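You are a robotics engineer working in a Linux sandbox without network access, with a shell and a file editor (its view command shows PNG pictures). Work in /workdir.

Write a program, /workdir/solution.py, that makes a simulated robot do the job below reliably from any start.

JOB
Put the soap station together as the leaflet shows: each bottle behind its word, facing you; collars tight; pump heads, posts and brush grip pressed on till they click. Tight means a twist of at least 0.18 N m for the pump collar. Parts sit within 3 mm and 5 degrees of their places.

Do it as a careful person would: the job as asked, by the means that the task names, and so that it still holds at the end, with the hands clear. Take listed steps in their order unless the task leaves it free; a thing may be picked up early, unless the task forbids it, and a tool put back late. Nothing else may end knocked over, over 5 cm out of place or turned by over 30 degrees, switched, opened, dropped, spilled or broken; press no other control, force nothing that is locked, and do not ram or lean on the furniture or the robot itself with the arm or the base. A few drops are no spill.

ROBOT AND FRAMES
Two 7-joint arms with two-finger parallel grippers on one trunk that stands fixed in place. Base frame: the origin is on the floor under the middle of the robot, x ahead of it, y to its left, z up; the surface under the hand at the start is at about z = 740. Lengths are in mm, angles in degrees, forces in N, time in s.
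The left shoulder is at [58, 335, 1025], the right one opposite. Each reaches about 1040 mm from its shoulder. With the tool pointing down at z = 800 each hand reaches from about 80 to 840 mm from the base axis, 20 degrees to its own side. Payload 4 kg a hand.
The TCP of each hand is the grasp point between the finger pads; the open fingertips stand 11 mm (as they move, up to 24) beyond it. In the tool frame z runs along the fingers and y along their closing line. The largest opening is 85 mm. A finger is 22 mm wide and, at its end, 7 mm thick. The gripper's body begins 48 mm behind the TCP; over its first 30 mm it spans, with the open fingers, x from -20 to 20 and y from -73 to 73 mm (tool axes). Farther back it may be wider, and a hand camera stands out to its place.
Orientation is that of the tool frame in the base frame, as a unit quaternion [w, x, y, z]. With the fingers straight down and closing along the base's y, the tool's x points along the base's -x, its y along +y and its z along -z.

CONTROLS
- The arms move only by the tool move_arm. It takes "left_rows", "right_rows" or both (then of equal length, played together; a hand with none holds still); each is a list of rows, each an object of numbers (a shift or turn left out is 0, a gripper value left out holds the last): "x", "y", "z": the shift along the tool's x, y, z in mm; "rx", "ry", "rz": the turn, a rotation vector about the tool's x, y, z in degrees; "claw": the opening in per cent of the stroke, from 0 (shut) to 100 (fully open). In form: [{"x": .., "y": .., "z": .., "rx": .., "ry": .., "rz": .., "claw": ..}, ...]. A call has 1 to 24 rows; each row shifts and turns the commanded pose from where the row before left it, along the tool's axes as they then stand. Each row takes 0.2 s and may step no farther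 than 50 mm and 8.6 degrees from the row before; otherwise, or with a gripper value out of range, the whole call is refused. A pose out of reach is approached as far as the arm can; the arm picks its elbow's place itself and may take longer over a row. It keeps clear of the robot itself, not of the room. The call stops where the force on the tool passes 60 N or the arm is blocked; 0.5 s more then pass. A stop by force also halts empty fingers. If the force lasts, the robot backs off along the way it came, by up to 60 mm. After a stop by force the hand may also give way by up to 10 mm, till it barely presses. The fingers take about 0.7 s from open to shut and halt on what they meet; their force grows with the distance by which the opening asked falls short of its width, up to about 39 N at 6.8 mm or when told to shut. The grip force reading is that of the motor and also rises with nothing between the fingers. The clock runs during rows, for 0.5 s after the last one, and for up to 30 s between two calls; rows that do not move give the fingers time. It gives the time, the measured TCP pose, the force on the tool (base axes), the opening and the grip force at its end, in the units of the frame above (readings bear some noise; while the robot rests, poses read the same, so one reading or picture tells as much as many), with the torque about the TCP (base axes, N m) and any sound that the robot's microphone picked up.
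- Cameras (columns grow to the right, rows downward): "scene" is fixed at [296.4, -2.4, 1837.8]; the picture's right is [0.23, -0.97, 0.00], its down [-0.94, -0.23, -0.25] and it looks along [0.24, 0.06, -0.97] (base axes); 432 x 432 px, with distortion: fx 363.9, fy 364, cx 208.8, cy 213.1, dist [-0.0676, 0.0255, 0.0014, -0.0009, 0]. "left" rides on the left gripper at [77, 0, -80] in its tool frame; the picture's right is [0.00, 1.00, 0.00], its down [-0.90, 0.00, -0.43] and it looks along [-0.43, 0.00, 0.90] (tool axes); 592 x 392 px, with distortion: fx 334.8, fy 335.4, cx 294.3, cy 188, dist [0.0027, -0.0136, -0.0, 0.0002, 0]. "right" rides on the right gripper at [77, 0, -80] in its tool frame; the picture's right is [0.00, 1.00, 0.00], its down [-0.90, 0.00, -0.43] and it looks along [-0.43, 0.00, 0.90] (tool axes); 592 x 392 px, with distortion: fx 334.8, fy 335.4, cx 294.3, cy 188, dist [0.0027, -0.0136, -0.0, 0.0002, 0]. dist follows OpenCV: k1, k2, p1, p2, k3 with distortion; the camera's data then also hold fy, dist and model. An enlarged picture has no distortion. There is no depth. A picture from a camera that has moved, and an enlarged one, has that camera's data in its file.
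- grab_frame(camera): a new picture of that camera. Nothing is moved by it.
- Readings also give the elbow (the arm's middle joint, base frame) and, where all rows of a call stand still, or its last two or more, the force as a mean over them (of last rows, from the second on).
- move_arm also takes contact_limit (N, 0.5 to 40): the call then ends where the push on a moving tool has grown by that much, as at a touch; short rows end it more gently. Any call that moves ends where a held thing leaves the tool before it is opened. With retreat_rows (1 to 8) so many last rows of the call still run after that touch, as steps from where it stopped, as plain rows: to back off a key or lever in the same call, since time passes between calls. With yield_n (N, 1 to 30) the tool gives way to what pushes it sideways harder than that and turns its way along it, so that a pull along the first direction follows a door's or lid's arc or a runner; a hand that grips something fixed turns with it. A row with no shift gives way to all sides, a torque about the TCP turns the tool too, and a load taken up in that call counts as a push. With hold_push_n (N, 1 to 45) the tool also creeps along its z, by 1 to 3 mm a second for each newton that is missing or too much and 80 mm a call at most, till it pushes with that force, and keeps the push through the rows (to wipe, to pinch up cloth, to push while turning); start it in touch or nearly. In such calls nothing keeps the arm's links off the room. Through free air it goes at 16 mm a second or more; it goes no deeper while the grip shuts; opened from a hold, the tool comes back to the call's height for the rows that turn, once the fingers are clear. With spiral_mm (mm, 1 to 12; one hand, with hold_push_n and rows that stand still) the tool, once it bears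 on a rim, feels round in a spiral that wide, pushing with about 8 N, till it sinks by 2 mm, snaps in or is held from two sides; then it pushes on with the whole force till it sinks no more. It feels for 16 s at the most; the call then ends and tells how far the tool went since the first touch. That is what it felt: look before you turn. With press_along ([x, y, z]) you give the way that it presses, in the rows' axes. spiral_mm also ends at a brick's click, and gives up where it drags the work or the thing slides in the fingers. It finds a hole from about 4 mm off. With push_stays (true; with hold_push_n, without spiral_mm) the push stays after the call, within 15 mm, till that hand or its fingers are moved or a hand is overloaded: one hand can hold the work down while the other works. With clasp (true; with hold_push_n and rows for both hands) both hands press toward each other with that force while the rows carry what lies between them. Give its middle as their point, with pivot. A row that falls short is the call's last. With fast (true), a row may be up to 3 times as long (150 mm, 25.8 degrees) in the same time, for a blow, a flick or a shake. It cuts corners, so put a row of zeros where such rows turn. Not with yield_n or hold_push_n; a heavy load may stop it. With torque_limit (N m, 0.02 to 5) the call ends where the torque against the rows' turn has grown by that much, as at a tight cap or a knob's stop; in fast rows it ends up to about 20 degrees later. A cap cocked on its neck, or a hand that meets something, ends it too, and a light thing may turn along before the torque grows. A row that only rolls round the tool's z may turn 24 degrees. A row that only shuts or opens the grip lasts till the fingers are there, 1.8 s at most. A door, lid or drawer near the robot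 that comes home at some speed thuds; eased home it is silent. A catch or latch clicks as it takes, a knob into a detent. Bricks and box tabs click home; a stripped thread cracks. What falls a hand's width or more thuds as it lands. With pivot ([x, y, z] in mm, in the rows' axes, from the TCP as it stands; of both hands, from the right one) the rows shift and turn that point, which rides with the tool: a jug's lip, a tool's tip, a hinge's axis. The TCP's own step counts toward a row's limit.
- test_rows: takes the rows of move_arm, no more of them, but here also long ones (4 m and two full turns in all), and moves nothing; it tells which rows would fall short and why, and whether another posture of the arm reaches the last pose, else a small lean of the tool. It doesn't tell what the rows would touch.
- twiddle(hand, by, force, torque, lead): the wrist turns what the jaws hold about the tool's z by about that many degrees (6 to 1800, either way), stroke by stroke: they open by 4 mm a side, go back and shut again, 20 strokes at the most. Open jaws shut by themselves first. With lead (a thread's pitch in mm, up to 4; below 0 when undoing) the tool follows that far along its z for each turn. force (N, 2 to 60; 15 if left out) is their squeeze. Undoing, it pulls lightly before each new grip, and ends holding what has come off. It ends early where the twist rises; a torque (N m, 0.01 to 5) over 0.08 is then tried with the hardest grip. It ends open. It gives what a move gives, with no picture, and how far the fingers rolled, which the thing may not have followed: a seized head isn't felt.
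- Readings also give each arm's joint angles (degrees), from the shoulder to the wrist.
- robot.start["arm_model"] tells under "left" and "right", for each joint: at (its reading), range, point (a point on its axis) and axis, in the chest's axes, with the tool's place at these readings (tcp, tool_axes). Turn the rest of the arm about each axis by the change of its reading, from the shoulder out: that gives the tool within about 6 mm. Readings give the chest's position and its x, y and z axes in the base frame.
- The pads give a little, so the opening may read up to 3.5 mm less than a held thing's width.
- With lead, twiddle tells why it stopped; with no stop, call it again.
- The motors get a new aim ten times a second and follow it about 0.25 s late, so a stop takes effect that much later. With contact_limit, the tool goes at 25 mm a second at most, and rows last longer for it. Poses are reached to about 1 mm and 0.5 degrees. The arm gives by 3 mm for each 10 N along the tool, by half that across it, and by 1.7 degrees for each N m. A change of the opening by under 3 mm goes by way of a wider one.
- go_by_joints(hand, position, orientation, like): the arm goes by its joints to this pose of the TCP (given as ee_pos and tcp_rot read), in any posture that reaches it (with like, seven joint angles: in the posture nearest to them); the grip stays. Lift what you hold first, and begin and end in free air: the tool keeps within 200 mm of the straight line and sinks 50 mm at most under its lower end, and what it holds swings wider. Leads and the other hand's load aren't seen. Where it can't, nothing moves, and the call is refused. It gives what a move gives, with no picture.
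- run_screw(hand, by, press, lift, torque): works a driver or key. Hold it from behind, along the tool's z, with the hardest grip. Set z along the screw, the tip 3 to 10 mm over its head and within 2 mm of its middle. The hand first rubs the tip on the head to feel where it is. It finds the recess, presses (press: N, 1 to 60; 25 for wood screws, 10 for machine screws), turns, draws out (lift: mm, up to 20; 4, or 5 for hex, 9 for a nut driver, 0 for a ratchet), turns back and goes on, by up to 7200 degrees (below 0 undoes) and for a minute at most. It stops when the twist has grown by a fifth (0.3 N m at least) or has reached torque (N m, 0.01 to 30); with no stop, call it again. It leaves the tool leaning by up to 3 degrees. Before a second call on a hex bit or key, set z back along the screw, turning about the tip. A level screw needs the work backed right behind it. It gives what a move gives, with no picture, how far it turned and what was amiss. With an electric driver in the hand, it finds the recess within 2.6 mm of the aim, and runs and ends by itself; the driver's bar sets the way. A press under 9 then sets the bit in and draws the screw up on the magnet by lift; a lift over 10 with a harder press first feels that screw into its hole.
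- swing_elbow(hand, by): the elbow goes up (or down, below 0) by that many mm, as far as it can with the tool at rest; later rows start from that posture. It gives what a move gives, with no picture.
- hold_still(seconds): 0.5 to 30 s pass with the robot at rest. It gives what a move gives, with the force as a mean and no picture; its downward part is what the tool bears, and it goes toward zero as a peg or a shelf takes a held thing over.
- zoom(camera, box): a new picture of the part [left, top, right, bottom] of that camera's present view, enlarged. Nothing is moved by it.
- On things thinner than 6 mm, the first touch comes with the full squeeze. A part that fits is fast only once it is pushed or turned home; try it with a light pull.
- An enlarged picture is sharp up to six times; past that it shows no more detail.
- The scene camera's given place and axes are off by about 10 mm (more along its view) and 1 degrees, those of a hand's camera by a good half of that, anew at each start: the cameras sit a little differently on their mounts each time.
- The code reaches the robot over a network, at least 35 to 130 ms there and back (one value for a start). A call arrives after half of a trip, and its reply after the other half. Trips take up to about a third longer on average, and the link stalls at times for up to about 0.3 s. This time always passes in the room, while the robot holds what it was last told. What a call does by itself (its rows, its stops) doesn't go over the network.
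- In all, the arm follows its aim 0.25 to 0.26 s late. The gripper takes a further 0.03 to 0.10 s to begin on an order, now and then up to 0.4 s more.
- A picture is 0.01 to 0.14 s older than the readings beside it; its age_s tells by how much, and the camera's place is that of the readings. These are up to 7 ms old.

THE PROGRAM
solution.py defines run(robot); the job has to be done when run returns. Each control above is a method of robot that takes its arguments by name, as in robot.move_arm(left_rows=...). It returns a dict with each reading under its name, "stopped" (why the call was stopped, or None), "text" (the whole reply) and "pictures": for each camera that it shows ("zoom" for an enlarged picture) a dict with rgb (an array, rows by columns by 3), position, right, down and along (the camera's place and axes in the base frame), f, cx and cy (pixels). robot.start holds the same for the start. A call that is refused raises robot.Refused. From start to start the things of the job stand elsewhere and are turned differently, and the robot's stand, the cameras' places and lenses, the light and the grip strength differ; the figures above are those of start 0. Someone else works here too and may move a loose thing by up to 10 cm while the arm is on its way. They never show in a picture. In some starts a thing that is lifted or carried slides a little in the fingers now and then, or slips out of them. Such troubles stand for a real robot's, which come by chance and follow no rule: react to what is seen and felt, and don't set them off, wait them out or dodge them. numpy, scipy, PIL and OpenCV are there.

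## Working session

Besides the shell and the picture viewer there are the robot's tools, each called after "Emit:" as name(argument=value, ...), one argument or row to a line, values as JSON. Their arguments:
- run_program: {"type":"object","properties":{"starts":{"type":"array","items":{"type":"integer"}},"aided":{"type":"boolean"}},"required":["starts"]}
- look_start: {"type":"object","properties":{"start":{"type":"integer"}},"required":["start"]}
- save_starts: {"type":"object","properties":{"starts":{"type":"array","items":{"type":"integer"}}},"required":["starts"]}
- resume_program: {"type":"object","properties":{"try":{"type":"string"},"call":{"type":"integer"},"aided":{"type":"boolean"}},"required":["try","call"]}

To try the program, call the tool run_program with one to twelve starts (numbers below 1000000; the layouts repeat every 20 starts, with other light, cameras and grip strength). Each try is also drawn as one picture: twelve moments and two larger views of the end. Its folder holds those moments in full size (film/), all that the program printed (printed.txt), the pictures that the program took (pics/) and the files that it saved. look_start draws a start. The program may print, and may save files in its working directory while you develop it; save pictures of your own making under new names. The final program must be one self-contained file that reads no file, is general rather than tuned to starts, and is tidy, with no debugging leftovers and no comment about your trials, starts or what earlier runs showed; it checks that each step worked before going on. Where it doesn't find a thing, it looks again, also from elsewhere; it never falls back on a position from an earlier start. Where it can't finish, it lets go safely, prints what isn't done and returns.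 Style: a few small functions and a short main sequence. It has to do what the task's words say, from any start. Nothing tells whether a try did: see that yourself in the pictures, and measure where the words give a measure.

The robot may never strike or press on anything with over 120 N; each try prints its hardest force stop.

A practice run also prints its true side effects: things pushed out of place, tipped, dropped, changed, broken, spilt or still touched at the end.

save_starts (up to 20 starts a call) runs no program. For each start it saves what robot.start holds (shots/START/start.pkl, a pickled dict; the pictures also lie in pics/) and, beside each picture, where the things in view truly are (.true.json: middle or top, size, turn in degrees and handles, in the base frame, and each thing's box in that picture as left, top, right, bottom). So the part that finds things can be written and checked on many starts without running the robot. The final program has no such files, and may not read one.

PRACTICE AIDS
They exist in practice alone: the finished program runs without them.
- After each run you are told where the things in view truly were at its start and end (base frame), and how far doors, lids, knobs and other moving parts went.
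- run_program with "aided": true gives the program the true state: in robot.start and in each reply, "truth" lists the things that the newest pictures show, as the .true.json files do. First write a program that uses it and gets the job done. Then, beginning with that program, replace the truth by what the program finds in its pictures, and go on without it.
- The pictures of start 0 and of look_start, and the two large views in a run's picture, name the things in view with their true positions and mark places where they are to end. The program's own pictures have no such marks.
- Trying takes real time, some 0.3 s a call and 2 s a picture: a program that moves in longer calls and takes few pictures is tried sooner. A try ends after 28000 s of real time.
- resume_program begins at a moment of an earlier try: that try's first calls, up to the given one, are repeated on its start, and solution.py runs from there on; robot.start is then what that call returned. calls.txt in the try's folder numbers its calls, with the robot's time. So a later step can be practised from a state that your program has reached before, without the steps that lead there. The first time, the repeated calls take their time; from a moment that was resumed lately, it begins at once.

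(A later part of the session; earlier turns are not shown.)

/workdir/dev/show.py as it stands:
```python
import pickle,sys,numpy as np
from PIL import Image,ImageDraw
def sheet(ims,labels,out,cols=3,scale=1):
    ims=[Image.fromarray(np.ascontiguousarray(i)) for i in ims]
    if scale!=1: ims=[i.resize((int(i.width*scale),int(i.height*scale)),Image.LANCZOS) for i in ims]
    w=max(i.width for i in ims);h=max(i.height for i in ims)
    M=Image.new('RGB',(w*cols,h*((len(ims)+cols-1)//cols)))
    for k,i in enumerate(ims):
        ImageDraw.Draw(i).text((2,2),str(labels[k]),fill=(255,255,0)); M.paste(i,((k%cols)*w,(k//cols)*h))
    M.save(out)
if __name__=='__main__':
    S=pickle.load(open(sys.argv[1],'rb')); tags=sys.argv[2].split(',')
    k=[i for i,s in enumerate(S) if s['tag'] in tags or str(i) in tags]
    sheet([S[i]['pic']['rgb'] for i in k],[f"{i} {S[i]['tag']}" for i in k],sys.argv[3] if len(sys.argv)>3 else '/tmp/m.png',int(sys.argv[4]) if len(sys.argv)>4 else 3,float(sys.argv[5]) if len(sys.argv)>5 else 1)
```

```bash
cd /workdir && cat src/e_arm.py src/f_bench.py
```

```text
# ---------------------------------------------------------------- moving

def poses_between(start, goal, turn, pace, swing):
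    """Poses from start to goal, turning by turn about the vertical and easing in and out."""
    shift = goal[:3, 3] - start[:3, 3]
    lean = step_of(inv(start) @ pose(yaw=-turn) @ goal)[3:]
    count = int(max(norm(shift) / pace, (abs(turn) + norm(lean)) / swing) + 2)
    speed = np.minimum(np.minimum(np.arange(count) + 1, count - np.arange(count)), 2)
    poses = []
    for share in np.cumsum(speed) / speed.sum():
        poses.append(pose(yaw=share * turn) @ start @ nudge(np.r_[0, 0, 0, share * lean]))
        poses[-1][:3, 3] = start[:3, 3] + share * shift
    return poses


def rows_through(poses):
    return [dict(zip(("x", "y", "z", "rx", "ry", "rz"), step_of(inv(a) @ b).tolist())) for a, b in zip(poses, poses[1:])]


class Arm:
    """One arm with its hand and camera.

    T is the measured pose of the TCP and aim the commanded one; load is the thing held, at held in the tool frame.
    """

    def __init__(self, robot, side):
        self.robot, self.side, self.sign = robot, side, 1 if side == "left" else -1
        self.shoulder = np.add(robot.start["chest position"], robot.start["arm_model"][side]["point"][1])
        self.camera_error, self.bias, self.mounts, self.mount = np.eye(4), np.zeros(3), [], None
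        self.load, self.held, self.clicks = None, np.eye(4), 0
        self.note(robot.start)

    def note(self, reply):
        w, x, y, z = reply[self.side + "_tcp_rot"]
        self.T = self.aim = pose(reply[self.side + "_ee_pos"] + self.bias)
        self.T[:3, :3] = Rotation.from_quat([x, y, z, w]).as_matrix()
        self.clicks += "snap" in reply.get("text", "")
        self.opening, self.joints = reply[self.side + "_grip_width"], reply[self.side + "_joint angles"]
        if self.load:
            self.load.T = self.T @ self.held
        log_reply(self, reply)
        return reply

    def bearing(self, at):
        return np.degrees(np.arctan2(at[1] - self.shoulder[1], at[0] - self.shoulder[0]))

    def wind(self, T):
        """The tool's yaw counted from the way the arm points; the last joint stands at about 160 less this."""
        return (self.sign * (yaw_of(T) - self.bearing(T[:3, 3])) + 20) % 360 - 20

    def downward(self, at, wind):
        return pose(at, self.bearing(at) + self.sign * wind, 180)

    def strain(self, T):
        """How near the pose is to the ends of the arm's reach and of its last joint."""
        reach, wind = norm(apply(T, (0, 0, -310)) - self.shoulder), self.wind(T)
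        if not (280 < reach < 725 and 10 <= wind <= 300):
            return np.inf
        return ((reach - 500) / 225) ** 6 + ((wind - 155) / 145) ** 6

    def vantage(self, target, wind, distance):
        """A pose from which the camera shows the target, leaning no more than the arm's reach asks for."""
        upright = self.downward(target, wind) @ pose((0.34 * distance - 77, 0, 80 - 0.94 * distance))
        hub = pose(target, self.bearing(target))
        poses = {lean: hub @ pose(pitch=lean) @ inv(hub) @ upright for lean in range(-40, 21, 4)}
        return poses[min(poses, key=lambda lean: min(self.strain(poses[lean]), 9) + (lean / 30) ** 2)]

    def path(self, start, goal, pace=45, swing=8.0):
        """Poses from start to goal on which the load goes straight, turning the way that the last joint allows."""
        wind = self.wind(start)
        if start is self.aim:
            wind += 360 * round((160 - self.joints[6] - wind) / 360)
        turn = self.sign * (self.wind(goal) - wind) + self.bearing(goal[:3, 3]) - self.bearing(start[:3, 3])
        if abs(wrap(turn)) < 10 and norm(goal[:2, 3] - start[:2, 3]) < 30:
            turn = wrap(turn)
        hub = pose(self.held[:3, 3] * (self.load is not None and self.load.kind is BASE))
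        return [T @ inv(hub) for T in poses_between(start @ hub, goal @ hub, turn, pace, swing)]

    def can_follow(self, waypoints):
        poses = [self.aim]
        for start, goal in zip([self.aim, *waypoints], waypoints):
            poses += self.path(start, goal, 1e4, 100)[:-1] * int(norm(goal[:2, 3] - start[:2, 3]) > 1) + [goal]
        reply = self.robot.test_rows(**{self.side + "_rows": rows_through(poses)[:24]})
        log("test", self.side, len(poses), reply["text"][:300])
        return self.side + " hand would fall short" not in reply["text"]

    def play(self, rows, **options):
        for first in range(0, len(rows), 24):
            reply = self.note(self.robot.move_arm(**{self.side + "_rows": rows[first:first + 24]}, **options))
            if reply["stopped"] or "out of reach" in reply["text"]:
                return reply, False
        return reply, True

    def move(self, goal, pace=45, opening=None, **options):
        """Go straight to the goal. The reply tells if something stopped the hand."""
        rows = rows_through([self.aim, *self.path(self.aim, goal, pace, min(8, pace / 4))])
        if opening is not None:
            rows[0]["claw"] = min(100.0, opening / 0.85)
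        reply, arrived = self.play(rows, **options)
        log("   move", goal[:3, 3], "err", step_of(inv(goal) @ self.T))
        miss = step_of(inv(goal) @ self.T)
        if arrived and norm(miss) < 3:
            self.aim = goal @ nudge(miss * (0.5 if pace <= 15 else 0.2))
        return reply

    def grip(self, opening):
        aim = self.aim
        self.play([{"claw": min(100.0, opening / 0.85)}])
        self.aim = aim

    def press(self, force, **options):
        """Push straight down, then ease off."""
        down = -self.T[2, :3]
        reply, _ = self.play([{}] * 4, hold_push_n=force, press_along=down.tolist(), **options)
        self.play([dict(zip("xyz", (-0.55 * max(0, reply[self.side + "_force"][2]) * down).tolist()))])
        return reply

    def unwind(self, goal):
        """Go to the goal by the joints, into the posture with the elbow up and out."""
        like = [-self.sign * self.bearing(goal[:3, 3]) - 30, 25, -45, 90, 20, 75, 160 - self.wind(goal)]
        x, y, z, w = Rotation.from_matrix(goal[:3, :3]).as_quat().tolist()
        self.note(self.robot.go_by_joints(hand=self.side, position=goal[:3, 3].tolist(), orientation=[w, x, y, z],
                                          like=[float(angle) for angle in like]))

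    def look(self):
        """A new view. The camera's place, which is told more exactly than the TCP's, corrects the latter."""
        picture = self.robot.grab_frame(camera=self.side)["pictures"][self.side]
        if self.mount is None:
            self.mounts.append(inv(self.T) @ camera_pose(picture))
        else:
            shift = (camera_pose(picture) @ inv(self.mount))[:3, 3] - self.T[:3, 3]
            self.bias, self.T, self.aim = self.bias + shift, pose(shift) @ self.T, pose(shift) @ self.aim
            if self.load:
                self.load.T = self.T @ self.held
        log_picture(self, picture)
        return View(picture, self)


# ---------------------------------------------------------------- what is where

BOUNDS = (160, -720), (940, 720)
LOOSE = [TEAL, WHITE, GRATE, RAIL, BRUSH, GRIP, COLLAR, COLLAR, HEAD, HEAD, DIVIDER, INSERT, INSERT, POST, POST]


class Bench:
    """The two arms and all that is known to stand on the table; spots are points well within its edges."""

    def __init__(self, robot):
        self.arms = [Arm(robot, "left"), Arm(robot, "right")]
        self.base, self.loose, self.mounted, self.fixed, self.spots = None, [], [], [], []
        self.active = None

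    def things(self, *but):
        return [thing for thing in [self.base, *self.loose, *self.mounted, *self.fixed] if thing and thing not in but]

    def top(self, *but):
        """The height at which a hand or its load passes over all but the leaflet."""
        return max([TABLE + 130] + [thing.skin[:, 2].max() for thing in self.things(*but) if thing.kind is not LEAFLET]) + 18

    def use(self, arm):
        """Make room for the arm by parking the other one."""
        if self.active not in (None, arm):
            self.park(self.active)
        self.active = arm

    def park(self, arm):
        self.travel(arm, arm.downward((330, arm.sign * 500, 1060), np.clip(arm.wind(arm.T), 60, 250)))

    def route(self, arm, start, goal, load=None, held=None):
        """Waypoints up, across and down, so that hand and load pass over the things and clear of the leaflet."""
        body = np.concatenate([hand(40).skin, *([apply(held, load.kind.skin)] if load else [])])
        hanging = max(T[2, 3] - apply(T, body)[:, 2].min() for T in (start, goal))
        leaflet = [thing for thing in self.fixed if thing.kind is LEAFLET]
        for height in self.top(load) + hanging + np.arange(0, 150, 25):
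            up, over = (raised(T, max(0, height - T[2, 3])) for T in (start, goal))
            if all(clearance(apply(T, body), leaflet).min() > 10 for T in arm.path(up, over, 40, 15)):
                break
        return [up, over, goal]

    def travel(self, arm, goal, opening=None):
        for waypoint in self.route(arm, arm.aim, goal, arm.load, arm.held):
            if abs(step_of(inv(arm.aim) @ waypoint)).max() > 1:
                reply = arm.move(waypoint, 30 if arm.load else 45, opening)
                check_hold(arm)
                if reply["stopped"]:
                    raise Unfinished("the arm was stopped on its way: " + reply["stopped"])

    def views_of(self, arm, target, winds, distance=430):
        self.use(arm)
        views = []
        for wind in winds:
            self.travel(arm, arm.vantage(target, wind, distance), opening=85)
            views.append(arm.look())
        return views


class Lost(Exception):
    """A thing is not where it was thought to be."""

    def __init__(self, thing):
        self.thing = thing


def check_hold(arm):
    if arm.load and arm.opening < arm.load.kind.width * 0.7 - 1:
        thing, arm.load = arm.load, None
        raise Lost(thing)


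def find_base(views):
    found = Mosaic(views, *BOUNDS).search(BASE, pose((0, 0, TABLE)))
    log("base", [round(f[0], 2) for f in found[:3]])
    return Thing(BASE, found[0][1]) if found and found[0][0] > 0.12 else None


def calibrate(arm, views):
    """Find how the arm's camera sits on its mount, from the base as it shows from all sides."""
    arm.mount = nudge(step_of(np.mean(arm.mounts, axis=0)))
    base = find_base(views)
    shares = [fit(base, views, reach=reach, calibrate=True) for reach in (24, 10, 4)] if base else [0]
    log("calibrate", arm.side, np.array(shares) * 100, step_of(arm.camera_error), step_of(base.T))
    if not shares[-1] > 0.6:
        raise Unfinished("I can't make out the base")


def take_stock(bench, views):
    """Find the base, the parts, their holders and the leaflet in the views; tell if all were found."""
    mosaic = Mosaic(views, *BOUNDS)
    bare, area = mosaic.table()
    things = []
    for kind in [BASE, *LOOSE]:
        found = mosaic.search(kind, pose((0, 0, TABLE + kind.rests)), area)
        log("found", kind_name(kind), [round(float(f[0]), 2) for f in found[:3]], step_of(found[0][1]) if found else None)
        if not found or found[0][0] < 0.15:
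            return False
        things.append(Thing(kind, found[0][1]))
        mosaic.explain(things[-1])
    bench.base, *bench.loose = things
    bench.fixed = [holder(HOLDER, INSERT, things), holder(BOARD, POST, things), leaflet(mosaic, bare, bench.base)]
    bench.spots = free_spots(mosaic, bare, things)
    shares = [fit(thing, views, bench.things(thing), reach=5) for thing in things]
    for thing, share in zip(things, shares):
        log_fit("survey", thing, share)
    return all(share > 0.4 for share in shares)


def holder(shape, kind, things):
    """The holder under the two things of a kind. Its x axis points toward the divider."""
    divider, *pair = (thing.T[:2, 3] @ (1, 1j) for thing in things if thing.kind in (DIVIDER, kind))
    near, far = sorted(pair, key=lambda at: abs(at - divider))
    return Thing(shape, pose(((near + far).real / 2, (near + far).imag / 2, TABLE), np.angle(near - far, deg=True)))


def leaflet(mosaic, bare, base):
    """The leaflet leans back from the line behind the base beyond which no table shows."""
    spots = mosaic.spots(np.arange(bare.size))
    cells = np.flatnonzero(abs(spots - base.T[:2, 3] @ (1, 1j) - 210) < 140)
    line, yaws = 1j * np.arange(-230, 231, 10), np.arange(-12, 13, 2)
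    scores = []
    for turn in np.exp(1j * np.radians(yaws)):
        before, behind = (bare.take(mosaic.offsets((line + side) * turn)[:, None] + cells, mode="clip") for side in (-3, 3))
        scores.append(np.where(abs(line) < 215, 1, -1) @ (before - behind))
    yaw, cell = np.unravel_index(np.argmax(scores), np.shape(scores))
    log("leaflet", spots[cells[cell]], yaws[yaw], float(np.max(scores) / 43))
    return Thing(LEAFLET, pose((spots[cells[cell]].real, spots[cells[cell]].imag, TABLE), yaws[yaw], -65))


def free_spots(mosaic, bare, things):
    """Spots of bare table that lie among the things, and so well within its edges."""
    among = np.zeros(bare.shape, np.uint8)
    corners = (np.concatenate([thing.skin[:, :2] for thing in things]) - BOUNDS[0]) / mosaic.CELL
    cv2.fillConvexPoly(among, cv2.convexHull(corners.astype(np.int32)), 1)
    spots = mosaic.spots(np.flatnonzero(cv2.erode(among * (bare > 0.3), np.ones((15, 15)))))
    return spots[(spots.real % 10 == 0) & (spots.imag % 10 == 0)]


def read_word(bench, bottle, views):
    """Turn the bottle's frame so that its front is the face with the word."""
    faces = [Thing(bottle.kind, bottle.T @ pose(yaw=yaw)) for yaw in (0, 90, 180, 270)]
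    arm = min(bench.arms, key=lambda arm: norm(arm.shoulder - bottle.T[:3, 3]))
    winds = [arm.wind(face.T @ pose(yaw=90)) for face in faces]
    for _ in range(5):
        marks = np.array([lettering(face, views, bench.things(bottle)) for face in faces])
        log("word", kind_name(bottle.kind), marks * 100)
        if (marks > 0.08).sum() == 1 or not winds:
            break
        wind = winds.pop(np.argmin(abs(np.array(winds) - arm.wind(arm.T))))
        views = views + bench.views_of(arm, apply(bottle.T, (0, 0, 60)), [np.clip(wind, 25, 285)], 260)
    bottle.T = faces[np.nan_to_num(marks, nan=0.05).argmax()].T


def survey(bench):
    """Look at the base and at each half of the table from all sides, and again if something is missing."""
    views = []
    for arm in bench.arms:
        arm.unwind(arm.vantage((560, arm.sign * 260, TABLE), 30, 430))
        views.append(arm.look())
    base = find_base(views)
    if not base:
        raise Unfinished("I don't see the base")
    bench.park(bench.arms[1])
    for arm in bench.arms:
        views += bench.views_of(arm, apply(pose(base.T[:3, 3]), (-50, arm.sign * 320, 0)), (30, 115, 200, 280))
        views += bench.views_of(arm, base.T[:3, 3], (280, 200, 115, 30), 350)
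        calibrate(arm, [view for view in views if view.arm is arm])
    for shift in ((-170, 170), (80, 250), (-100, 450), None):
        if take_stock(bench, views):
            break
        if not shift:
            raise Unfinished("I don't see all the parts")
        for arm in bench.arms:
            views += bench.views_of(arm, apply(pose(base.T[:3, 3]), (shift[0], arm.sign * shift[1], 0)), (70, 240), 380)
    for thing in bench.loose:
        if thing.kind.worded:
            read_word(bench, thing, views)


def find_again(bench, thing):
    """Look for a thing that was moved or dropped, round where it was last seen."""
    at = np.r_[thing.T[:2, 3], TABLE]
    arm = min(bench.arms, key=lambda arm: norm(arm.shoulder - at))
    views = []
    for winds, distance, within in (((90, 220), 330, 150), ((280, 155, 30), 450, 300)):
        views += bench.views_of(arm, at, winds, distance)
        mosaic = Mosaic(views, at[:2] - within, at[:2] + within)
        for other in bench.things(thing):
            if isinstance(other.kind, Kind) and fit(Thing(other.kind, other.T), views, bench.things(thing, other), 3, (1, 1, 0, 0, 0, 1)) > 0.35:
                mosaic.explain(other)
        for score, T in mosaic.search(thing.kind, pose((0, 0, TABLE + thing.kind.rests)))[:3]:
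            thing.T = T
            share = fit(thing, views, bench.things(thing), reach=5)
            log_fit(f"again {score:.2f}", thing, share)
            if score > 0.15 and share > 0.5:
                return read_word(bench, thing, views) if thing.kind.worded else None
    raise Unfinished("I lost sight of a part")
```

```bash
cd /workdir && cat src/g_plan.py src/h_job.py src/z_dev.py
```

```text
# ---------------------------------------------------------------- choosing grasps

TILTS = (0, -15, 15, -30, 30, -45, 45)
SPARE_TAKING, SPARE_LEAVING = 16, 10


class Carry:
    """A way to move a thing: the arm, the tool's pose in the thing's frame, and the pose in which the thing ends."""

    def __init__(self, arm, thing, hold, goal):
        self.arm, self.thing, self.hold, self.goal = arm, thing, hold, goal

    def hover(self):
        """The tool's pose with the fingertips just above the thing."""
        kind = self.thing.kind
        return raised(self.thing.T @ self.hold, kind.height - kind.grip + 12)


@functools.lru_cache(None)
def holds(kind, tilts):
    """Poses of the tool in the frame of a thing that it holds, each with its tilt."""
    found = []
    for yaw, tilt in itertools.product(kind.grip_yaws, tilts):
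        lean = np.radians(abs(tilt))
        pad = pose((*kind.grip_at, kind.grip + 6 * np.cos(lean) + 11 * np.sin(lean)), yaw, 180 + tilt)
        hold = pad @ pose((0, 0, 6 - fingertip(kind.width)))
        if Thing(hand(kind.width + SPARE_TAKING), hold).gap([Thing(kind, np.eye(4))]) > 0.5:
            found.append((hold, tilt))
    return found


def alike(kind, goal):
    """All the poses in which the thing is as good as at the goal."""
    return [goal @ pose(yaw=yaw) for yaw in range(0, 360, 360 if kind.worded else kind.period or 20)]


def plan(bench, things, goals, tilts=TILTS, lifted=True):
    """The best way to take one of the things to one of the goals, or None if there is none."""
    ways, known = [], {}

    def cramp(T, thing, spare):
        key = thing, spare, tuple(T.round(2).flat)
        if key not in known:
            open_hand = Thing(hand(thing.kind.width + spare), T)
            gap = open_hand.gap(bench.things(thing)) if open_hand.skin[:, 2].min() > TABLE + 1 else 0
            known[key] = (4 / gap) ** 2 if gap > 1.5 else np.inf
        return known[key]

    for arm, thing in itertools.product(bench.arms, things):
        top = bench.top(thing)
        for (hold, tilt), goal in itertools.product(holds(thing.kind, tilts), goals):
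            ends = [thing.T @ hold, goal @ hold]
            high = [raised(T, top + lifted * hold[2, 3] + 24 * (not lifted) - T[2, 3]) for T in ends]
            cost = sum(arm.strain(T) for T in ends + high) / 2
            if cost < np.inf:
                cost += (tilt / 30) ** 2 + abs(arm.wind(ends[0]) - arm.wind(ends[1])) / 600 + 0.1 * (arm is not bench.active)
                cost += cramp(ends[0], thing, SPARE_TAKING) + cramp(ends[1], thing, SPARE_LEAVING)
                ways.append((cost, Carry(arm, thing, hold, goal), high))
    ways = sorted((way for way in ways if way[0] < np.inf), key=lambda way: way[0])
    for arm in dict.fromkeys(carry.arm for _, carry, _ in ways):
        bench.use(arm)
        for cost, carry, high in [way for way in ways if way[1].arm is arm][:8]:
            start, end = carry.thing.T @ carry.hold, carry.goal @ carry.hold
            if arm.can_follow(bench.route(arm, arm.aim, start) + ([*high, end] if lifted else [end, high[1]])):
                log("PLAN", kind_name(carry.thing.kind), arm.side, cost, "tilt", np.degrees(np.arcsin(start[2, 0])), "winds", arm.wind(start), arm.wind(end), "cramp", cramp(start, carry.thing, SPARE_TAKING), cramp(end, carry.thing, SPARE_LEAVING))
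                return carry
    return None


def plan_aside(bench, thing, near, yaw, keep_off=()):
    """A way to put the thing down on a free spot of the table, as near to the given one as may be."""
    others = [*bench.things(thing), *keep_off]
    room = clearance(np.c_[bench.spots.real, bench.spots.imag, np.full(len(bench.spots), TABLE + 4)], others, 200)
    spots = bench.spots[room > thing.kind.radius + 25]
    for _ in range(6):
        if not len(spots):
            break
        spot = spots[abs(spots - complex(*near)).argmin()]
        goal = pose((spot.real, spot.imag, TABLE), yaw)
        carry = plan(bench, [thing], [goal]) or plan(bench, [thing], [goal @ pose(yaw=turn) for turn in range(30, 360, 30)])
        if carry:
            return carry
        spots = spots[abs(spots - spot) > 60]
    raise Unfinished("I find no free place to put a part down")


def plan_turn(bench):
    """The poses through which the base is slid to turn it round, and the ground that it covers on the way."""
    start, yaw = bench.base.T[:3, 3], yaw_of(bench.base.T)
    skins = [(thing.skin, 100 if thing in bench.fixed or thing.kind.rests else 1) for thing in bench.things(bench.base)]
    ways = []
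    for shift in itertools.product(range(-200, 1, 20), range(-80, 81, 20), [0]):
        pivot, home = start + shift, start + np.multiply(shift, min(1, 40 / max(1, norm(shift))))
        ground = [Thing(TURNING_CIRCLE, pose(pivot))]
        ground += [Thing(FOOTPRINT, T) for T in (pose((pivot + start) / 2, yaw), pose(home, -90))]
        cost = sum(weight for skin, weight in skins if clearance(skin, ground).min() < 8)
        ways.append((cost + norm(shift) / 100 + 100 * (home[0] > 690), [pose(pivot, yaw), pose(pivot, -90), pose(home, -90)], ground))
    cost, poses, ground = min(ways, key=lambda way: way[0])
    log("turn", cost, poses[0][:3, 3] - start)
    if cost >= 100:
        raise Unfinished("there is no room to turn the base")
    return poses, ground


# ---------------------------------------------------------------- handling

def refit(bench, thing, view, reach=10):
    """Correct a standing thing's place from a close view; what is mounted on the base goes with it."""
    before = thing.T
    share = fit(thing, [view], bench.things(thing), reach, (4, 4, 0, 0, 0, 3))
    log_fit("refit", thing, share)
    if not share > 0.4:
        thing.T = before
    if share < 0.4:
        raise Lost(thing)
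    for part in bench.mounted * (thing is bench.base):
        part.T = thing.T @ inv(before) @ part.T


def seen_in_hand(bench, arm, view, guess, reach, freedom=(4, 0.5, 4, 0.5, 4, 2)):
    """The pose in the tool frame at which the view shows the load, and how well it fits there."""
    seen = Thing(arm.load.kind, arm.T @ guess)
    share = fit(seen, [view], bench.things(arm.load), reach, freedom, frame=arm.T)
    log_fit("hand", seen, share)
    log("   in hand against the model", step_of(inv(arm.T) @ seen.T @ inv(arm.held)))
    return inv(arm.T) @ seen.T, share


def take(bench, carry):
    """Look at the thing from close by, and shut the fingers on it."""
    arm, thing = carry.arm, carry.thing
    bench.use(arm)
    bench.travel(arm, carry.hover(), opening=thing.kind.width + SPARE_TAKING)
    before = thing.T
    refit(bench, thing, arm.look())
    if not thing.kind.period:
        thing.T = pose(thing.T[:3, 3], yaw_of(before))
    arm.move(raised(carry.hover(), -6), 15)
    if arm.move(thing.T @ carry.hold, 8, contact_limit=6)["stopped"]:
        arm.move(carry.hover(), 15)
        raise Lost(thing)
    arm.grip(0)
    if abs(arm.opening - thing.kind.width) > 3.5:
        release(bench, carry)
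        raise Lost(thing)
    miss = step_of(inv(arm.T) @ thing.T @ carry.hold)[:3] * (1, 0, 1)
    arm.load, arm.held = thing, pose(miss) @ inv(carry.hold)
    thing.T = arm.T @ arm.held


def release(bench, carry):
    arm, kind = carry.arm, carry.thing.kind
    arm.load = None
    arm.grip(kind.width + SPARE_LEAVING)
    arm.move(raised(arm.aim, kind.height - kind.grip + 12), 20)


def bring(bench, carry, above):
    """Take the thing to so far above its goal, and see if it has slid in the fingers on the way."""
    arm = carry.arm
    take(bench, carry)
    first, _ = seen_in_hand(bench, arm, arm.look(), arm.held, 6)
    bench.travel(arm, raised(carry.goal, above) @ inv(arm.held))
    view = arm.look()
    unmoved = seen_in_hand(bench, arm, view, first, 3, [0.3] * 6)[1]
    now, share = seen_in_hand(bench, arm, view, first, 12)
    log("   slide", step_of(now @ inv(first)), float(unmoved), float(share))
    if share > unmoved + 0.15:
        arm.held = now @ inv(first) @ arm.held
    return view


def lower(arm, goal, above):
    """Let the load down from so far above the goal till it touches; return how much it is still too high."""
    arm.move(raised(goal, above) @ inv(arm.held), 15)
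    arm.move(raised(goal, -3) @ inv(arm.held), 8, contact_limit=4)
    check_hold(arm)
    return arm.load.T[2, 3] - goal[2, 3]


def put_aside(bench, carry):
    bring(bench, carry, 20)
    lower(carry.arm, carry.goal, 10)
    carry.thing.T = carry.goal
    release(bench, carry)
    refit(bench, carry.thing, carry.arm.look())


def seat_pose(bench, seat):
    """The pose of a seat, and the thing that bears it: the base, or the part at the foot of the same stack."""
    goal = bench.base.T @ pose(seat)
    for part in bench.mounted:
        if norm(part.T[:2, 3] - goal[:2, 3]) < 8:
            goal[:2, 3] = part.T[:2, 3]
            return goal, part
    return goal, bench.base


def put_on(bench, carry, seat):
    """Bring the part to its seat, press it home and see that it stays there."""
    arm, thing, kind = carry.arm, carry.thing, carry.thing.kind
    goal, bearer = seat_pose(bench, seat)
    turn, clicks = inv(goal) @ carry.goal, arm.clicks
    refit(bench, bearer, bring(bench, carry, kind.entry + 14))
    goal = seat_pose(bench, seat)[0] @ turn
    high = lower(arm, goal, kind.entry + 8)
    log("   touch", high)
    if arm.clicks == clicks and (kind.click or high > 2):
        arm.press(25 if kind.click else 10, **({"spiral_mm": 4} if high > 5 else {}))
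        log("   pressed", arm.load.T[:3, 3] - goal[:3, 3])
    release(bench, carry)
    share = fit(thing, [arm.look()], bench.things(thing), 10, (2, 2, 2, 2, 2, 3))
    log_fit("seated", thing, share)
    log("   off its seat", step_of(inv(goal) @ thing.T))
    thing.T = pose((*thing.T[:2, 3], goal[2, 3]), yaw_of(thing.T))


# ---------------------------------------------------------------- the steps

def persist(bench, step, *details):
    """Repeat a step till it tells that it is done, and look for whatever goes missing meanwhile."""
    for _ in range(10):
        try:
            if step(bench, *details):
                return
        except Lost as lost:
            log("LOST", kind_name(lost.thing.kind))
            find_again(bench, lost.thing)
    raise Unfinished("it didn't work in several tries")


def clear(bench, ground):
    """Put a part aside that stands on this ground; tell if none is left."""
    for thing in bench.loose:
        if not thing.kind.rests and clearance(thing.skin, ground).min() < 8:
            put_aside(bench, plan_aside(bench, thing, thing.T[:2, 3], yaw_of(thing.T), ground))
            return False
    return True


def slide_base(bench, goal):
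    """Move the base, barely off the table, by the wall in its middle; tell if it is there."""
    miss = step_of(inv(goal) @ bench.base.T)
    if abs(miss).max() < 4:
        return True
    carry = plan(bench, [bench.base], [goal], lifted=False)
    if not carry:
        raise Unfinished("I can't reach the base to move it")
    take(bench, carry)
    for T in (bench.base.T, goal):
        stopped = carry.arm.move(raised(T, 6) @ inv(carry.arm.held), 20)["stopped"]
        check_hold(carry.arm)
        if stopped:
            break
    carry.arm.move(raised(carry.arm.aim, -6), 8)
    release(bench, carry)
    bench.base.T = pose((*bench.base.T[:2, 3], TABLE), yaw_of(bench.base.T))
    refit(bench, bench.base, carry.arm.look())
    return False


def face_base(bench):
    """Have the words on the base face the robot."""
    if abs(wrap(yaw_of(bench.base.T) + 90)) > 12:
        poses, ground = plan_turn(bench)
        persist(bench, clear, ground)
        for goal in poses:
            persist(bench, slide_base, goal)


def mount(bench, kind, seat):
    """Put a part of this kind on its seat. If no hand can do so in one go, it is put down nearer first."""
    parts = [thing for thing in bench.loose if thing.kind is kind]
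    goal = seat_pose(bench, seat)[0]
    carry = plan(bench, parts, alike(kind, goal))
    if not carry:
        put_aside(bench, plan_aside(bench, parts[0], (430, goal[1, 3] / 2), yaw_of(goal)))
        return False
    put_on(bench, carry, seat)
    bench.loose.remove(carry.thing)
    bench.mounted.append(carry.thing)
    return True


def tighten(bench, collar):
    """Screw the collar down with an upright hand; tell if the twist rose to that of a tight collar."""
    carry = plan(bench, [collar], [collar.T], tilts=(0,), lifted=False)
    if not carry:
        raise Unfinished("I can't reach the collar to turn it")
    take(bench, carry)
    arm = carry.arm
    arm.press(4)
    arm.load = None
    reply = arm.note(arm.robot.twiddle(hand=arm.side, by=1080, lead=3, torque=0.25))
    collar.T = raised(collar.T, -5)
    release(bench, carry)
    return "torque asked for" in reply["text"]


def run(robot):
    bench = Bench(robot)
    survey(bench)
    face_base(bench)
    for name, kind, seat in STEPS:
        log("STEP", name)
        persist(bench, mount, kind, seat)
        if kind is COLLAR:
            persist(bench, tighten, bench.mounted[-1])
    bench.park(bench.active)


import pickle, time
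np.set_printoptions(precision=1, suppress=True, linewidth=200)
_LOG = open('log.txt', 'w'); _SN = []; _S = dict(t=0, truth=None, tag='')
def log(*a): print(f"{_S['t']:4.0f}", *[f'{x:.2f}' if isinstance(x, float) else x for x in a], file=_LOG, flush=True)
def kind_name(k): return next(n for n, v in globals().items() if v is k)
def log_reply(arm, r):
    _S['t'] = r['t']; s = arm.side
    extra = [l for l in r['text'].split('\n') if not l.startswith(('t:', 'right_', 'left_', 'chest', 'left joints', 'right joints'))]
    log('   ', s[0], arm.T[:3, 3], 'F', np.array(r[s + '_force']), 'w', arm.opening, 'j', np.round(arm.joints).astype(int), extra or '')
def log_picture(arm, pic):
    _SN.append(dict(tag=_S['tag'], side=arm.side, pic=pic, T=arm.T.copy(), w=arm.opening, truth=_S['truth'], cal=arm.camera_error.copy(), t=_S['t']))
    with open('snaps.pk', 'ab') as f: pickle.dump(_SN[-1], f)
    log('picture', len(_SN) - 1)
_N = {'soap station base': BASE, 'sponge grate': GRATE, 'sponge divider': DIVIDER, 'brush head': BRUSH, 'brush grip': GRIP, 'white soap bottle': WHITE, 'teal soap bottle': TEAL, 'pump insert': INSERT, 'pump collar': COLLAR, 'pump head': HEAD, 'rail post': POST, 'cloth rail': RAIL}
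def log_fit(tag, thing, share):
    k = thing.kind; c = apply(thing.T, (0, -14.6 * (k is HEAD), k.height / 2))
    tr = [t for s in (_SN if tag == 'survey' else _SN[-1:]) for t in s['truth'] or [] if _N.get(t['name']) is k]
    t = min(tr, key=lambda t: norm(c - t['centre'])) if tr else None
    log('FIT', tag, kind_name(k), f'{share:.2f}', c, f'yaw {yaw_of(thing.T):.1f} tilt {np.degrees(np.arccos(min(1, thing.T[2, 2]))):.1f}', *(['| off', c - t['centre'], 'true yaw', t['yaw'], 'tilt', t['tilt']] if t else []))
    with open('snaps.pk', 'ab') as f: pickle.dump(dict(fit=tag, kind=kind_name(k), T=thing.T.copy(), share=share, n=len(_SN) - 1), f)
class _Spy:
    def __init__(s, r): s.r = r; s.start = r.start
    def __getattr__(s, n):
        def f(**kw):
            r = getattr(s.r, n)(**kw)
            if n == 'grab_frame': _S['truth'] = r.get('truth')
            return r
        return f
_run = run
def run(robot):
    t0 = time.process_time(); _run(_Spy(robot)); log('cpu', time.process_time() - t0)
```

```bash
cd /workdir && ls runs runs/013_start43 && cat dev/lg.py dev/fits.py && python dev/lg.py 013_start43 585 680
```

```text
runs:
002_start0
003_start4
004_start0
005_start0
006_start0
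007_start4
008_start0
009_start20
009_start22
009_start23
009_start29
009_start34
009_start39
010_start19
010_start2
010_start8
010_start9
011_start40
011_start44
012_start0
013_start40
013_start41
013_start43
013_start58

runs/013_start43:
calls.txt
film
film.png
log.txt
pics
printed.txt
snaps.pk
solution.py
#!/usr/bin/env python3
# brief log: lg.py run [from] [to] [drop-regex] ; env V=1 shows moves too
import sys,re,os,glob
run=glob.glob(f'/workdir/runs/*{sys.argv[1]}')[-1] if not os.path.isdir(sys.argv[1]) else sys.argv[1]
a=float(sys.argv[2]) if len(sys.argv)>2 else 0; b=float(sys.argv[3]) if len(sys.argv)>3 else 1e9; drop=sys.argv[4] if len(sys.argv)>4 else None
V=os.environ.get('V'); K=os.environ.get('K')
for l in open(run+'/log.txt'):
    try: t=float(l.split()[0])
    except: continue
    if not a<=t<=b: continue
    l=re.sub(r' +',' ',l.strip()).replace('[ ','[').replace('np.float64','')
    l=re.sub(r'; the commanded pose now lies[^\'"]*','',l).replace('the force on the tool changed by as much as was asked','TOUCH')
    l=re.sub(r'stopped in row \d+ \(\w+ hand\): ','',l)
    if not V:
        if re.match(r'\d+ (move|picture) ',l) or 'every row is in reach' in l: continue
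        if re.match(r'\d+ [lr] \[',l):
            if "['" not in l and '["' not in l: continue
            l=re.sub(r' j \[[^\]]*\]','',l)
            if re.search(r"\[['\"]TOUCH['\"]\]$",l): continue
    if drop and re.search(drop,l): continue
    if K and not re.search(K,l): continue
    print(l[:int(os.environ.get('W',190))])
import sys; sys.path.insert(0,'/workdir/dev')
from dv import *
def fits(run,sel,scale=2,crop=420,cols=4):
    path=glob.glob(f'/workdir/runs/*{run}')[-1]+'/snaps.pk'
    R=records(path); P=[r for r in R if 'pic' in r]; F=[r for r in R if 'fit' in r and sel(r,P[r['n']]['t'])]
    V,arms=load(path,'run',{f['n'] for f in F})
    ims=[overlay(V[f['n']],[Thing(getattr(sol_dev,f['kind']),f['T'])],scale,crop=crop) for f in F]
    sheet(ims,[f"{P[f['n']]['t']:.0f} #{f['n']} {f['fit']} {f['kind']} {f['share']:.2f}" for f in F],'/tmp/m.png',cols)
if __name__=='__main__':
    a,b=float(sys.argv[2]),float(sys.argv[3]); import re
    fits(sys.argv[1],lambda r,t:a<=t<=b and re.search(sys.argv[4] if len(sys.argv)>4 else '',r['fit']+' '+r['kind']),*[float(x) if '.' in x else int(x) for x in sys.argv[5:]])
600 l [536.1 70.6 891. ] F [-1.4 -3.2 8.6] w 33.90 ['the left tool went since the first touch: [1.2, 5.5, -1.9]']
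601 pressed [2.2 9. 10.7]
603 FIT seated COLLAR 0.28 [540.2 70.5 873.6] yaw -30.3 tilt 0.9 | off [2.2 8.5 9.6] true yaw 30.00 tilt 0
603 off its seat [-2.5 8.6 10.6 -0.9 0.1 -0.2]
603 PLAN COLLAR left 0.39 tilt -0.00 winds 98.68 98.68 cramp 0.13 0.25
610 FIT refit COLLAR 0.32 [539.7 70.6 863. ] yaw -30.3 tilt 0.0 | off [1.7 8.6 -1. ] true yaw 30.00 tilt 0
610 LOST COLLAR
633 FIT again 0.25 COLLAR 0.97 [738.7 201. 749. ] yaw -0.0 tilt 0.0 | off [200.7 139. -115. ] true yaw 30.00 tilt 0
```

```bash
cd /workdir && cat dev/dv.py dev/sub.py; cat build.sh
```

```text
import sys,pickle,time,glob
sys.path.insert(0,'/workdir/dev')
src=''.join(open(f).read() for f in sorted(glob.glob('/workdir/src/[a-y]_*.py')))
src+='''
def log(*a): print(*[f'{x:.2f}' if isinstance(x, float) else x for x in a])
def kind_name(k): return next(n for n, v in globals().items() if v is k and n.isupper())
def log_reply(*a): pass
def log_picture(*a): pass
def log_fit(tag,thing,share): log('FIT',tag,kind_name(thing.kind),float(share),step_of(thing.T))
'''
open('/tmp/sol_dev.py','w').write(src); sys.path.insert(0,'/tmp')
import sol_dev
from sol_dev import *
from show import sheet
np.set_printoptions(precision=2,suppress=True,linewidth=180)
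class FA:
    def __init__(s,side='left'): s.camera_error=np.eye(4); s.opening=85; s.T=np.eye(4); s.side=side; s.mounts=[np.eye(4)]
def records(path):
    out=[]
    with open(path,'rb') as f:
        while True:
            try: r=pickle.load(f)
            except EOFError: break
            out+=r if isinstance(r,list) else [r]
    return out
def load(path,cal=None,only=None):
    S=[s for s in records(path) if 'pic' in s]; arms={k:FA(k) for k in('left','right')}
    for k in arms:
        if cal=='run':
            c=[s['cal'] for s in S if s['side']==k]
            if c and abs(c[-1]-np.eye(4)).max()>0: arms[k].camera_error=c[-1]
            else:
                l=[l for l in open(path.replace('snaps.pk','log.txt')) if 'calibrate '+k in l]
                if l: arms[k].camera_error=nudge(np.array(l[-1].split('[')[2].split(']')[0].split(),float))
        elif cal: arms[k].camera_error=nudge(np.array(cal[k]))
    V=[]
    for i,s in enumerate(S):
        if only is not None and i not in only: V.append(None); continue
        a=arms[s['side']]; a.T=s['T']; a.opening=s['w']; v=View(s['pic'],a); v.rgb=s['pic']['rgb']; v.tag=s['tag']; v.side=s['side']; v.truth=s.get('truth'); v.tool=s['T']; v.t=s.get('t'); V.append(v)
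    return V,arms
NAMES={'soap station base':BASE,'sponge grate':GRATE,'sponge divider':DIVIDER,'brush head':BRUSH,'brush grip':GRIP,'white soap bottle':WHITE,'teal soap bottle':TEAL,'pump insert':INSERT,'pump collar':COLLAR,'pump head':HEAD,'rail post':POST,'cloth rail':RAIL}
KN={v:k for k,v in NAMES.items()}
def true_things(truth):
    out=[]
    for t in truth:
        if t['name'] in NAMES:
            k=NAMES[t['name']]; T=pose((*t['centre'][:2],t['centre'][2]-t['size'][2]/2),t['yaw'])
            if k is HEAD: T=T@pose((0,14.6,0))
            th=Thing(k,T); th.name=t['name']
            if not any(o.kind is k and norm(o.T[:3,3]-T[:3,3])<6 for o in out): out.append(th)
    return out
def undist(v): return (np.exp(v.image)-20).clip(0,255).astype(np.uint8)
def overlay(v,things,scale=1,others=(),crop=None,mask=False):
    im=undist(v)
    if mask: im=(im*(.6+.4*v.free[...,None])+(1-v.free[...,None])*np.array([0,0,60])).clip(0,255).astype(np.uint8)
    im=cv2.resize(im,None,fx=scale,fy=scale,interpolation=cv2.INTER_CUBIC)
    for t in things:
        P,_=visible_edges(t,v,[o for o in list(things)+list(others) if o is not t])
        for p in (v.project(apply(t.T,P))+.5)*scale-.5: cv2.circle(im,(int(p[0]*16),int(p[1]*16)),12,(255,0,0),-1,cv2.LINE_AA,4)
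    if crop:
        t=things[0]; c=(v.project(apply(t.T,[0,0,getattr(t.kind,'height',0)*.7]))*scale).astype(int).clip(0,np.array(im.shape[1::-1])-1); im=cv2.copyMakeBorder(im,crop,crop,crop,crop,0); im=im[c[1]+crop//2:c[1]+crop//2*3,c[0]+crop//2:c[0]+crop//2*3]
    return im
def sub(f,a,b):
    f='/workdir/src/'+f; s=open(f).read(); assert s.count(a)==1,(f,a,s.count(a)); open(f,'w').write(s.replace(a,b))
def tail(f,marker,new):
    f='/workdir/src/'+f; s=open(f).read(); open(f,'w').write(s[:s.index(marker)]+new)
def func(f,name,new,indent=''):
    """replace def/class `name` by new"""
    import re
    f='/workdir/src/'+f; s=open(f).read()
    m=re.search(r'^'+indent+r'(def|class) '+name+r'\b.*?(?=^\n*'+(indent+r'(def |@)|^\n*' if indent else '')+r'[^\s]|\Z)',s[:] ,re.S|re.M)
    i=m.start(); body=s[i:].split('\n'); n=1
    while n<len(body) and (not body[n].strip() or body[n].startswith(indent+' ')): n+=1
    while not body[n-1].strip(): n-=1
    open(f,'w').write(s[:i]+new.strip('\n')+'\n'+'\n'.join(body[n:]))
#!/bin/bash
cd /workdir; cat src/[a-z]_*.py > solution.py; python -m pyflakes solution.py 2>/dev/null; python -c "import ast;ast.parse(open('solution.py').read())"; wc -l solution.py
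```

```bash
cd /workdir && V=1 python dev/lg.py 013_start43 560 604; python dev/fits.py 013_start43 560 612 "" 3 420 4
```

```text
560 l [536. -5.6 899.8] F [0.5 -0.7 -0.6] w 43.90 j [33 44 -5 68 4 68 -12]
560 move [536.6 -4.6 899.5] err [-0.1 1.2 -0.3 0. 0.1 -0. ]
560 STEP HANDS collar
560 test left 9 every row is in reach
560 PLAN COLLAR left 0.50 tilt 15.00 winds 170.44 179.70 cramp 0.04 0.19
563 l [536.5 -4.7 938. ] F [-0.7 -0.4 -0.2] w 49.80 j [33 42 -5 65 4 73 -11]
563 move [536.4 -4.8 938.1] err [-0. -0.1 0.1 -0. -0. 0. ]
566 l [547.9 413.6 938.7] F [0.1 0. -0.2] w 49.80 j [-11 22 1 103 -5 41 16]
566 move [546.9 414. 938.1] err [1.1 0.4 -0.4 0.2 0.1 -0. ]
568 l [548.7 414.7 795.2] F [-0.1 0.3 0.9] w 49.80 j [-13 37 -2 112 -7 17 19]
568 move [546.9 414. 794.8] err [1.8 -0.7 0.1 0.3 0.1 0. ]
568 picture 66
568 FIT refit COLLAR 0.75 [550.6 412.7 749. ] yaw -0.3 tilt 0.0 | off [-0.4 -1.3 0. ] true yaw 73.00 tilt 0
569 l [547. 412.9 789.2] F [-0.2 -0.5 1.3] w 49.80 j [-13 38 -2 112 -7 16 19]
569 move [546.2 412.7 788.8] err [0.8 -0.1 -0.2 0.1 0.1 0.1]
571 l [545.9 412.3 767.6] F [-0.4 0. 0.2] w 49.80 j [-13 40 -2 113 -7 12 19]
571 move [546.2 412.7 767.3] err [-0.3 0.5 -0.4 0.1 0.1 0.1]
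572 l [545.8 412.2 768.8] F [-1. -0.8 -0.7] w 33.90 j [-13 40 -2 113 -7 12 19]
572 picture 67
572 FIT hand COLLAR 0.89 [550.4 411.8 749.2] yaw -0.4 tilt 0.7 | off [-0.6 -1.2 0.2] true yaw 73.00 tilt 0
572 in hand against the model [0.1 0.2 -0.5 -0.1 -0.8 0.1]
574 l [546.7 412.4 944.6] F [-0.7 -0.1 -0.6] w 33.90 j [-11 21 1 102 -5 42 16]
574 move [546.1 412.4 942.8] err [1.1 -0.1 -1.6 0.1 0. -0.1]
578 l [534.9 63.6 944.7] F [-0.7 0.2 -0.6] w 33.90 j [24 27 -8 93 5 45 -3]
578 move [534.2 64.7 942.8] err [1.6 0.6 -1.5 -0. 0.1 0.2]
579 l [534.6 64.4 939.9] F [0.2 0.5 0. ] w 33.90 j [23 28 -8 93 5 44 -3]
579 move [534.2 64.7 938.8] err [0.8 0. -0.9 -0.1 0.1 0.1]
579 picture 68
579 FIT hand COLLAR 0.59 [537.9 61.9 920.6] yaw -30.3 tilt 0.6 | off [-1.1 -0.1 0.6] true yaw 43.00 tilt 0
579 in hand against the model [0.1 0.3 -0.5 -0.1 -0.7 0.1]
579 FIT hand COLLAR 0.78 [539. 61.2 922.5] yaw -30.4 tilt 2.3 | off [-0. -0.8 2.5] true yaw 43.00 tilt 0
579 in hand against the model [0.7 0.4 -2. -0.1 2.2 0.3]
579 slide [0.6 0.1 -1.4 -0. 2.9 0.1] 0.59 0.78
579 FIT refit WHITE 0.70 [538. 61.7 807. ] yaw -90.0 tilt 0.0 | off [-0. -1.3 0. ] true yaw -90.00 tilt 0
580 l [534. 64.5 932.3] F [-0.1 0.2 0. ] w 33.90 j [24 30 -8 91 5 48 -3]
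580 move [533.6 64.4 931.2] err [0.5 -0.3 -1. -0.1 0.2 0.2]
583 l [534.2 65.8 892.9] F [0.3 -0.1 0.5] w 33.90 j [24 32 -7 94 6 42 -3] ["TOUCH's line, as far along as the tool got"]
583 move [533.6 64.4 878.2] err [2.8 -1.5 -14.4 0. 0. 0.3]
583 touch 11.68
600 l [536.1 70.6 891. ] F [-1.4 -3.2 8.6] w 33.90 j [22 33 -8 94 4 41 -2] ['the left tool went since the first touch: [1.2, 5.5, -1.9]']
601 l [536.2 73.9 891.9] F [-1.2 -1.9 4. ] w 33.90 j [21 32 -8 94 4 42 -1]
601 pressed [2.2 9. 10.7]
602 l [536.3 75.6 889.8] F [0.7 -0.1 0.6] w 44.30 j [22 33 -8 94 4 42 -1]
603 l [536.2 75.6 916.2] F [0.3 0.3 1.2] w 44.30 j [21 31 -9 92 4 46 -1]
603 move [536.2 73.9 919.4] err [-1.5 -1.5 2.9 0.2 -0.5 0. ]
603 picture 69
603 FIT seated COLLAR 0.28 [540.2 70.5 873.6] yaw -30.3 tilt 0.9 | off [2.2 8.5 9.6] true yaw 30.00 tilt 0
603 off its seat [-2.5 8.6 10.6 -0.9 0.1 -0.2]
603 test left 7 every row is in reach
603 PLAN COLLAR left 0.39 tilt -0.00 winds 98.68 98.68 cramp 0.13 0.25
```

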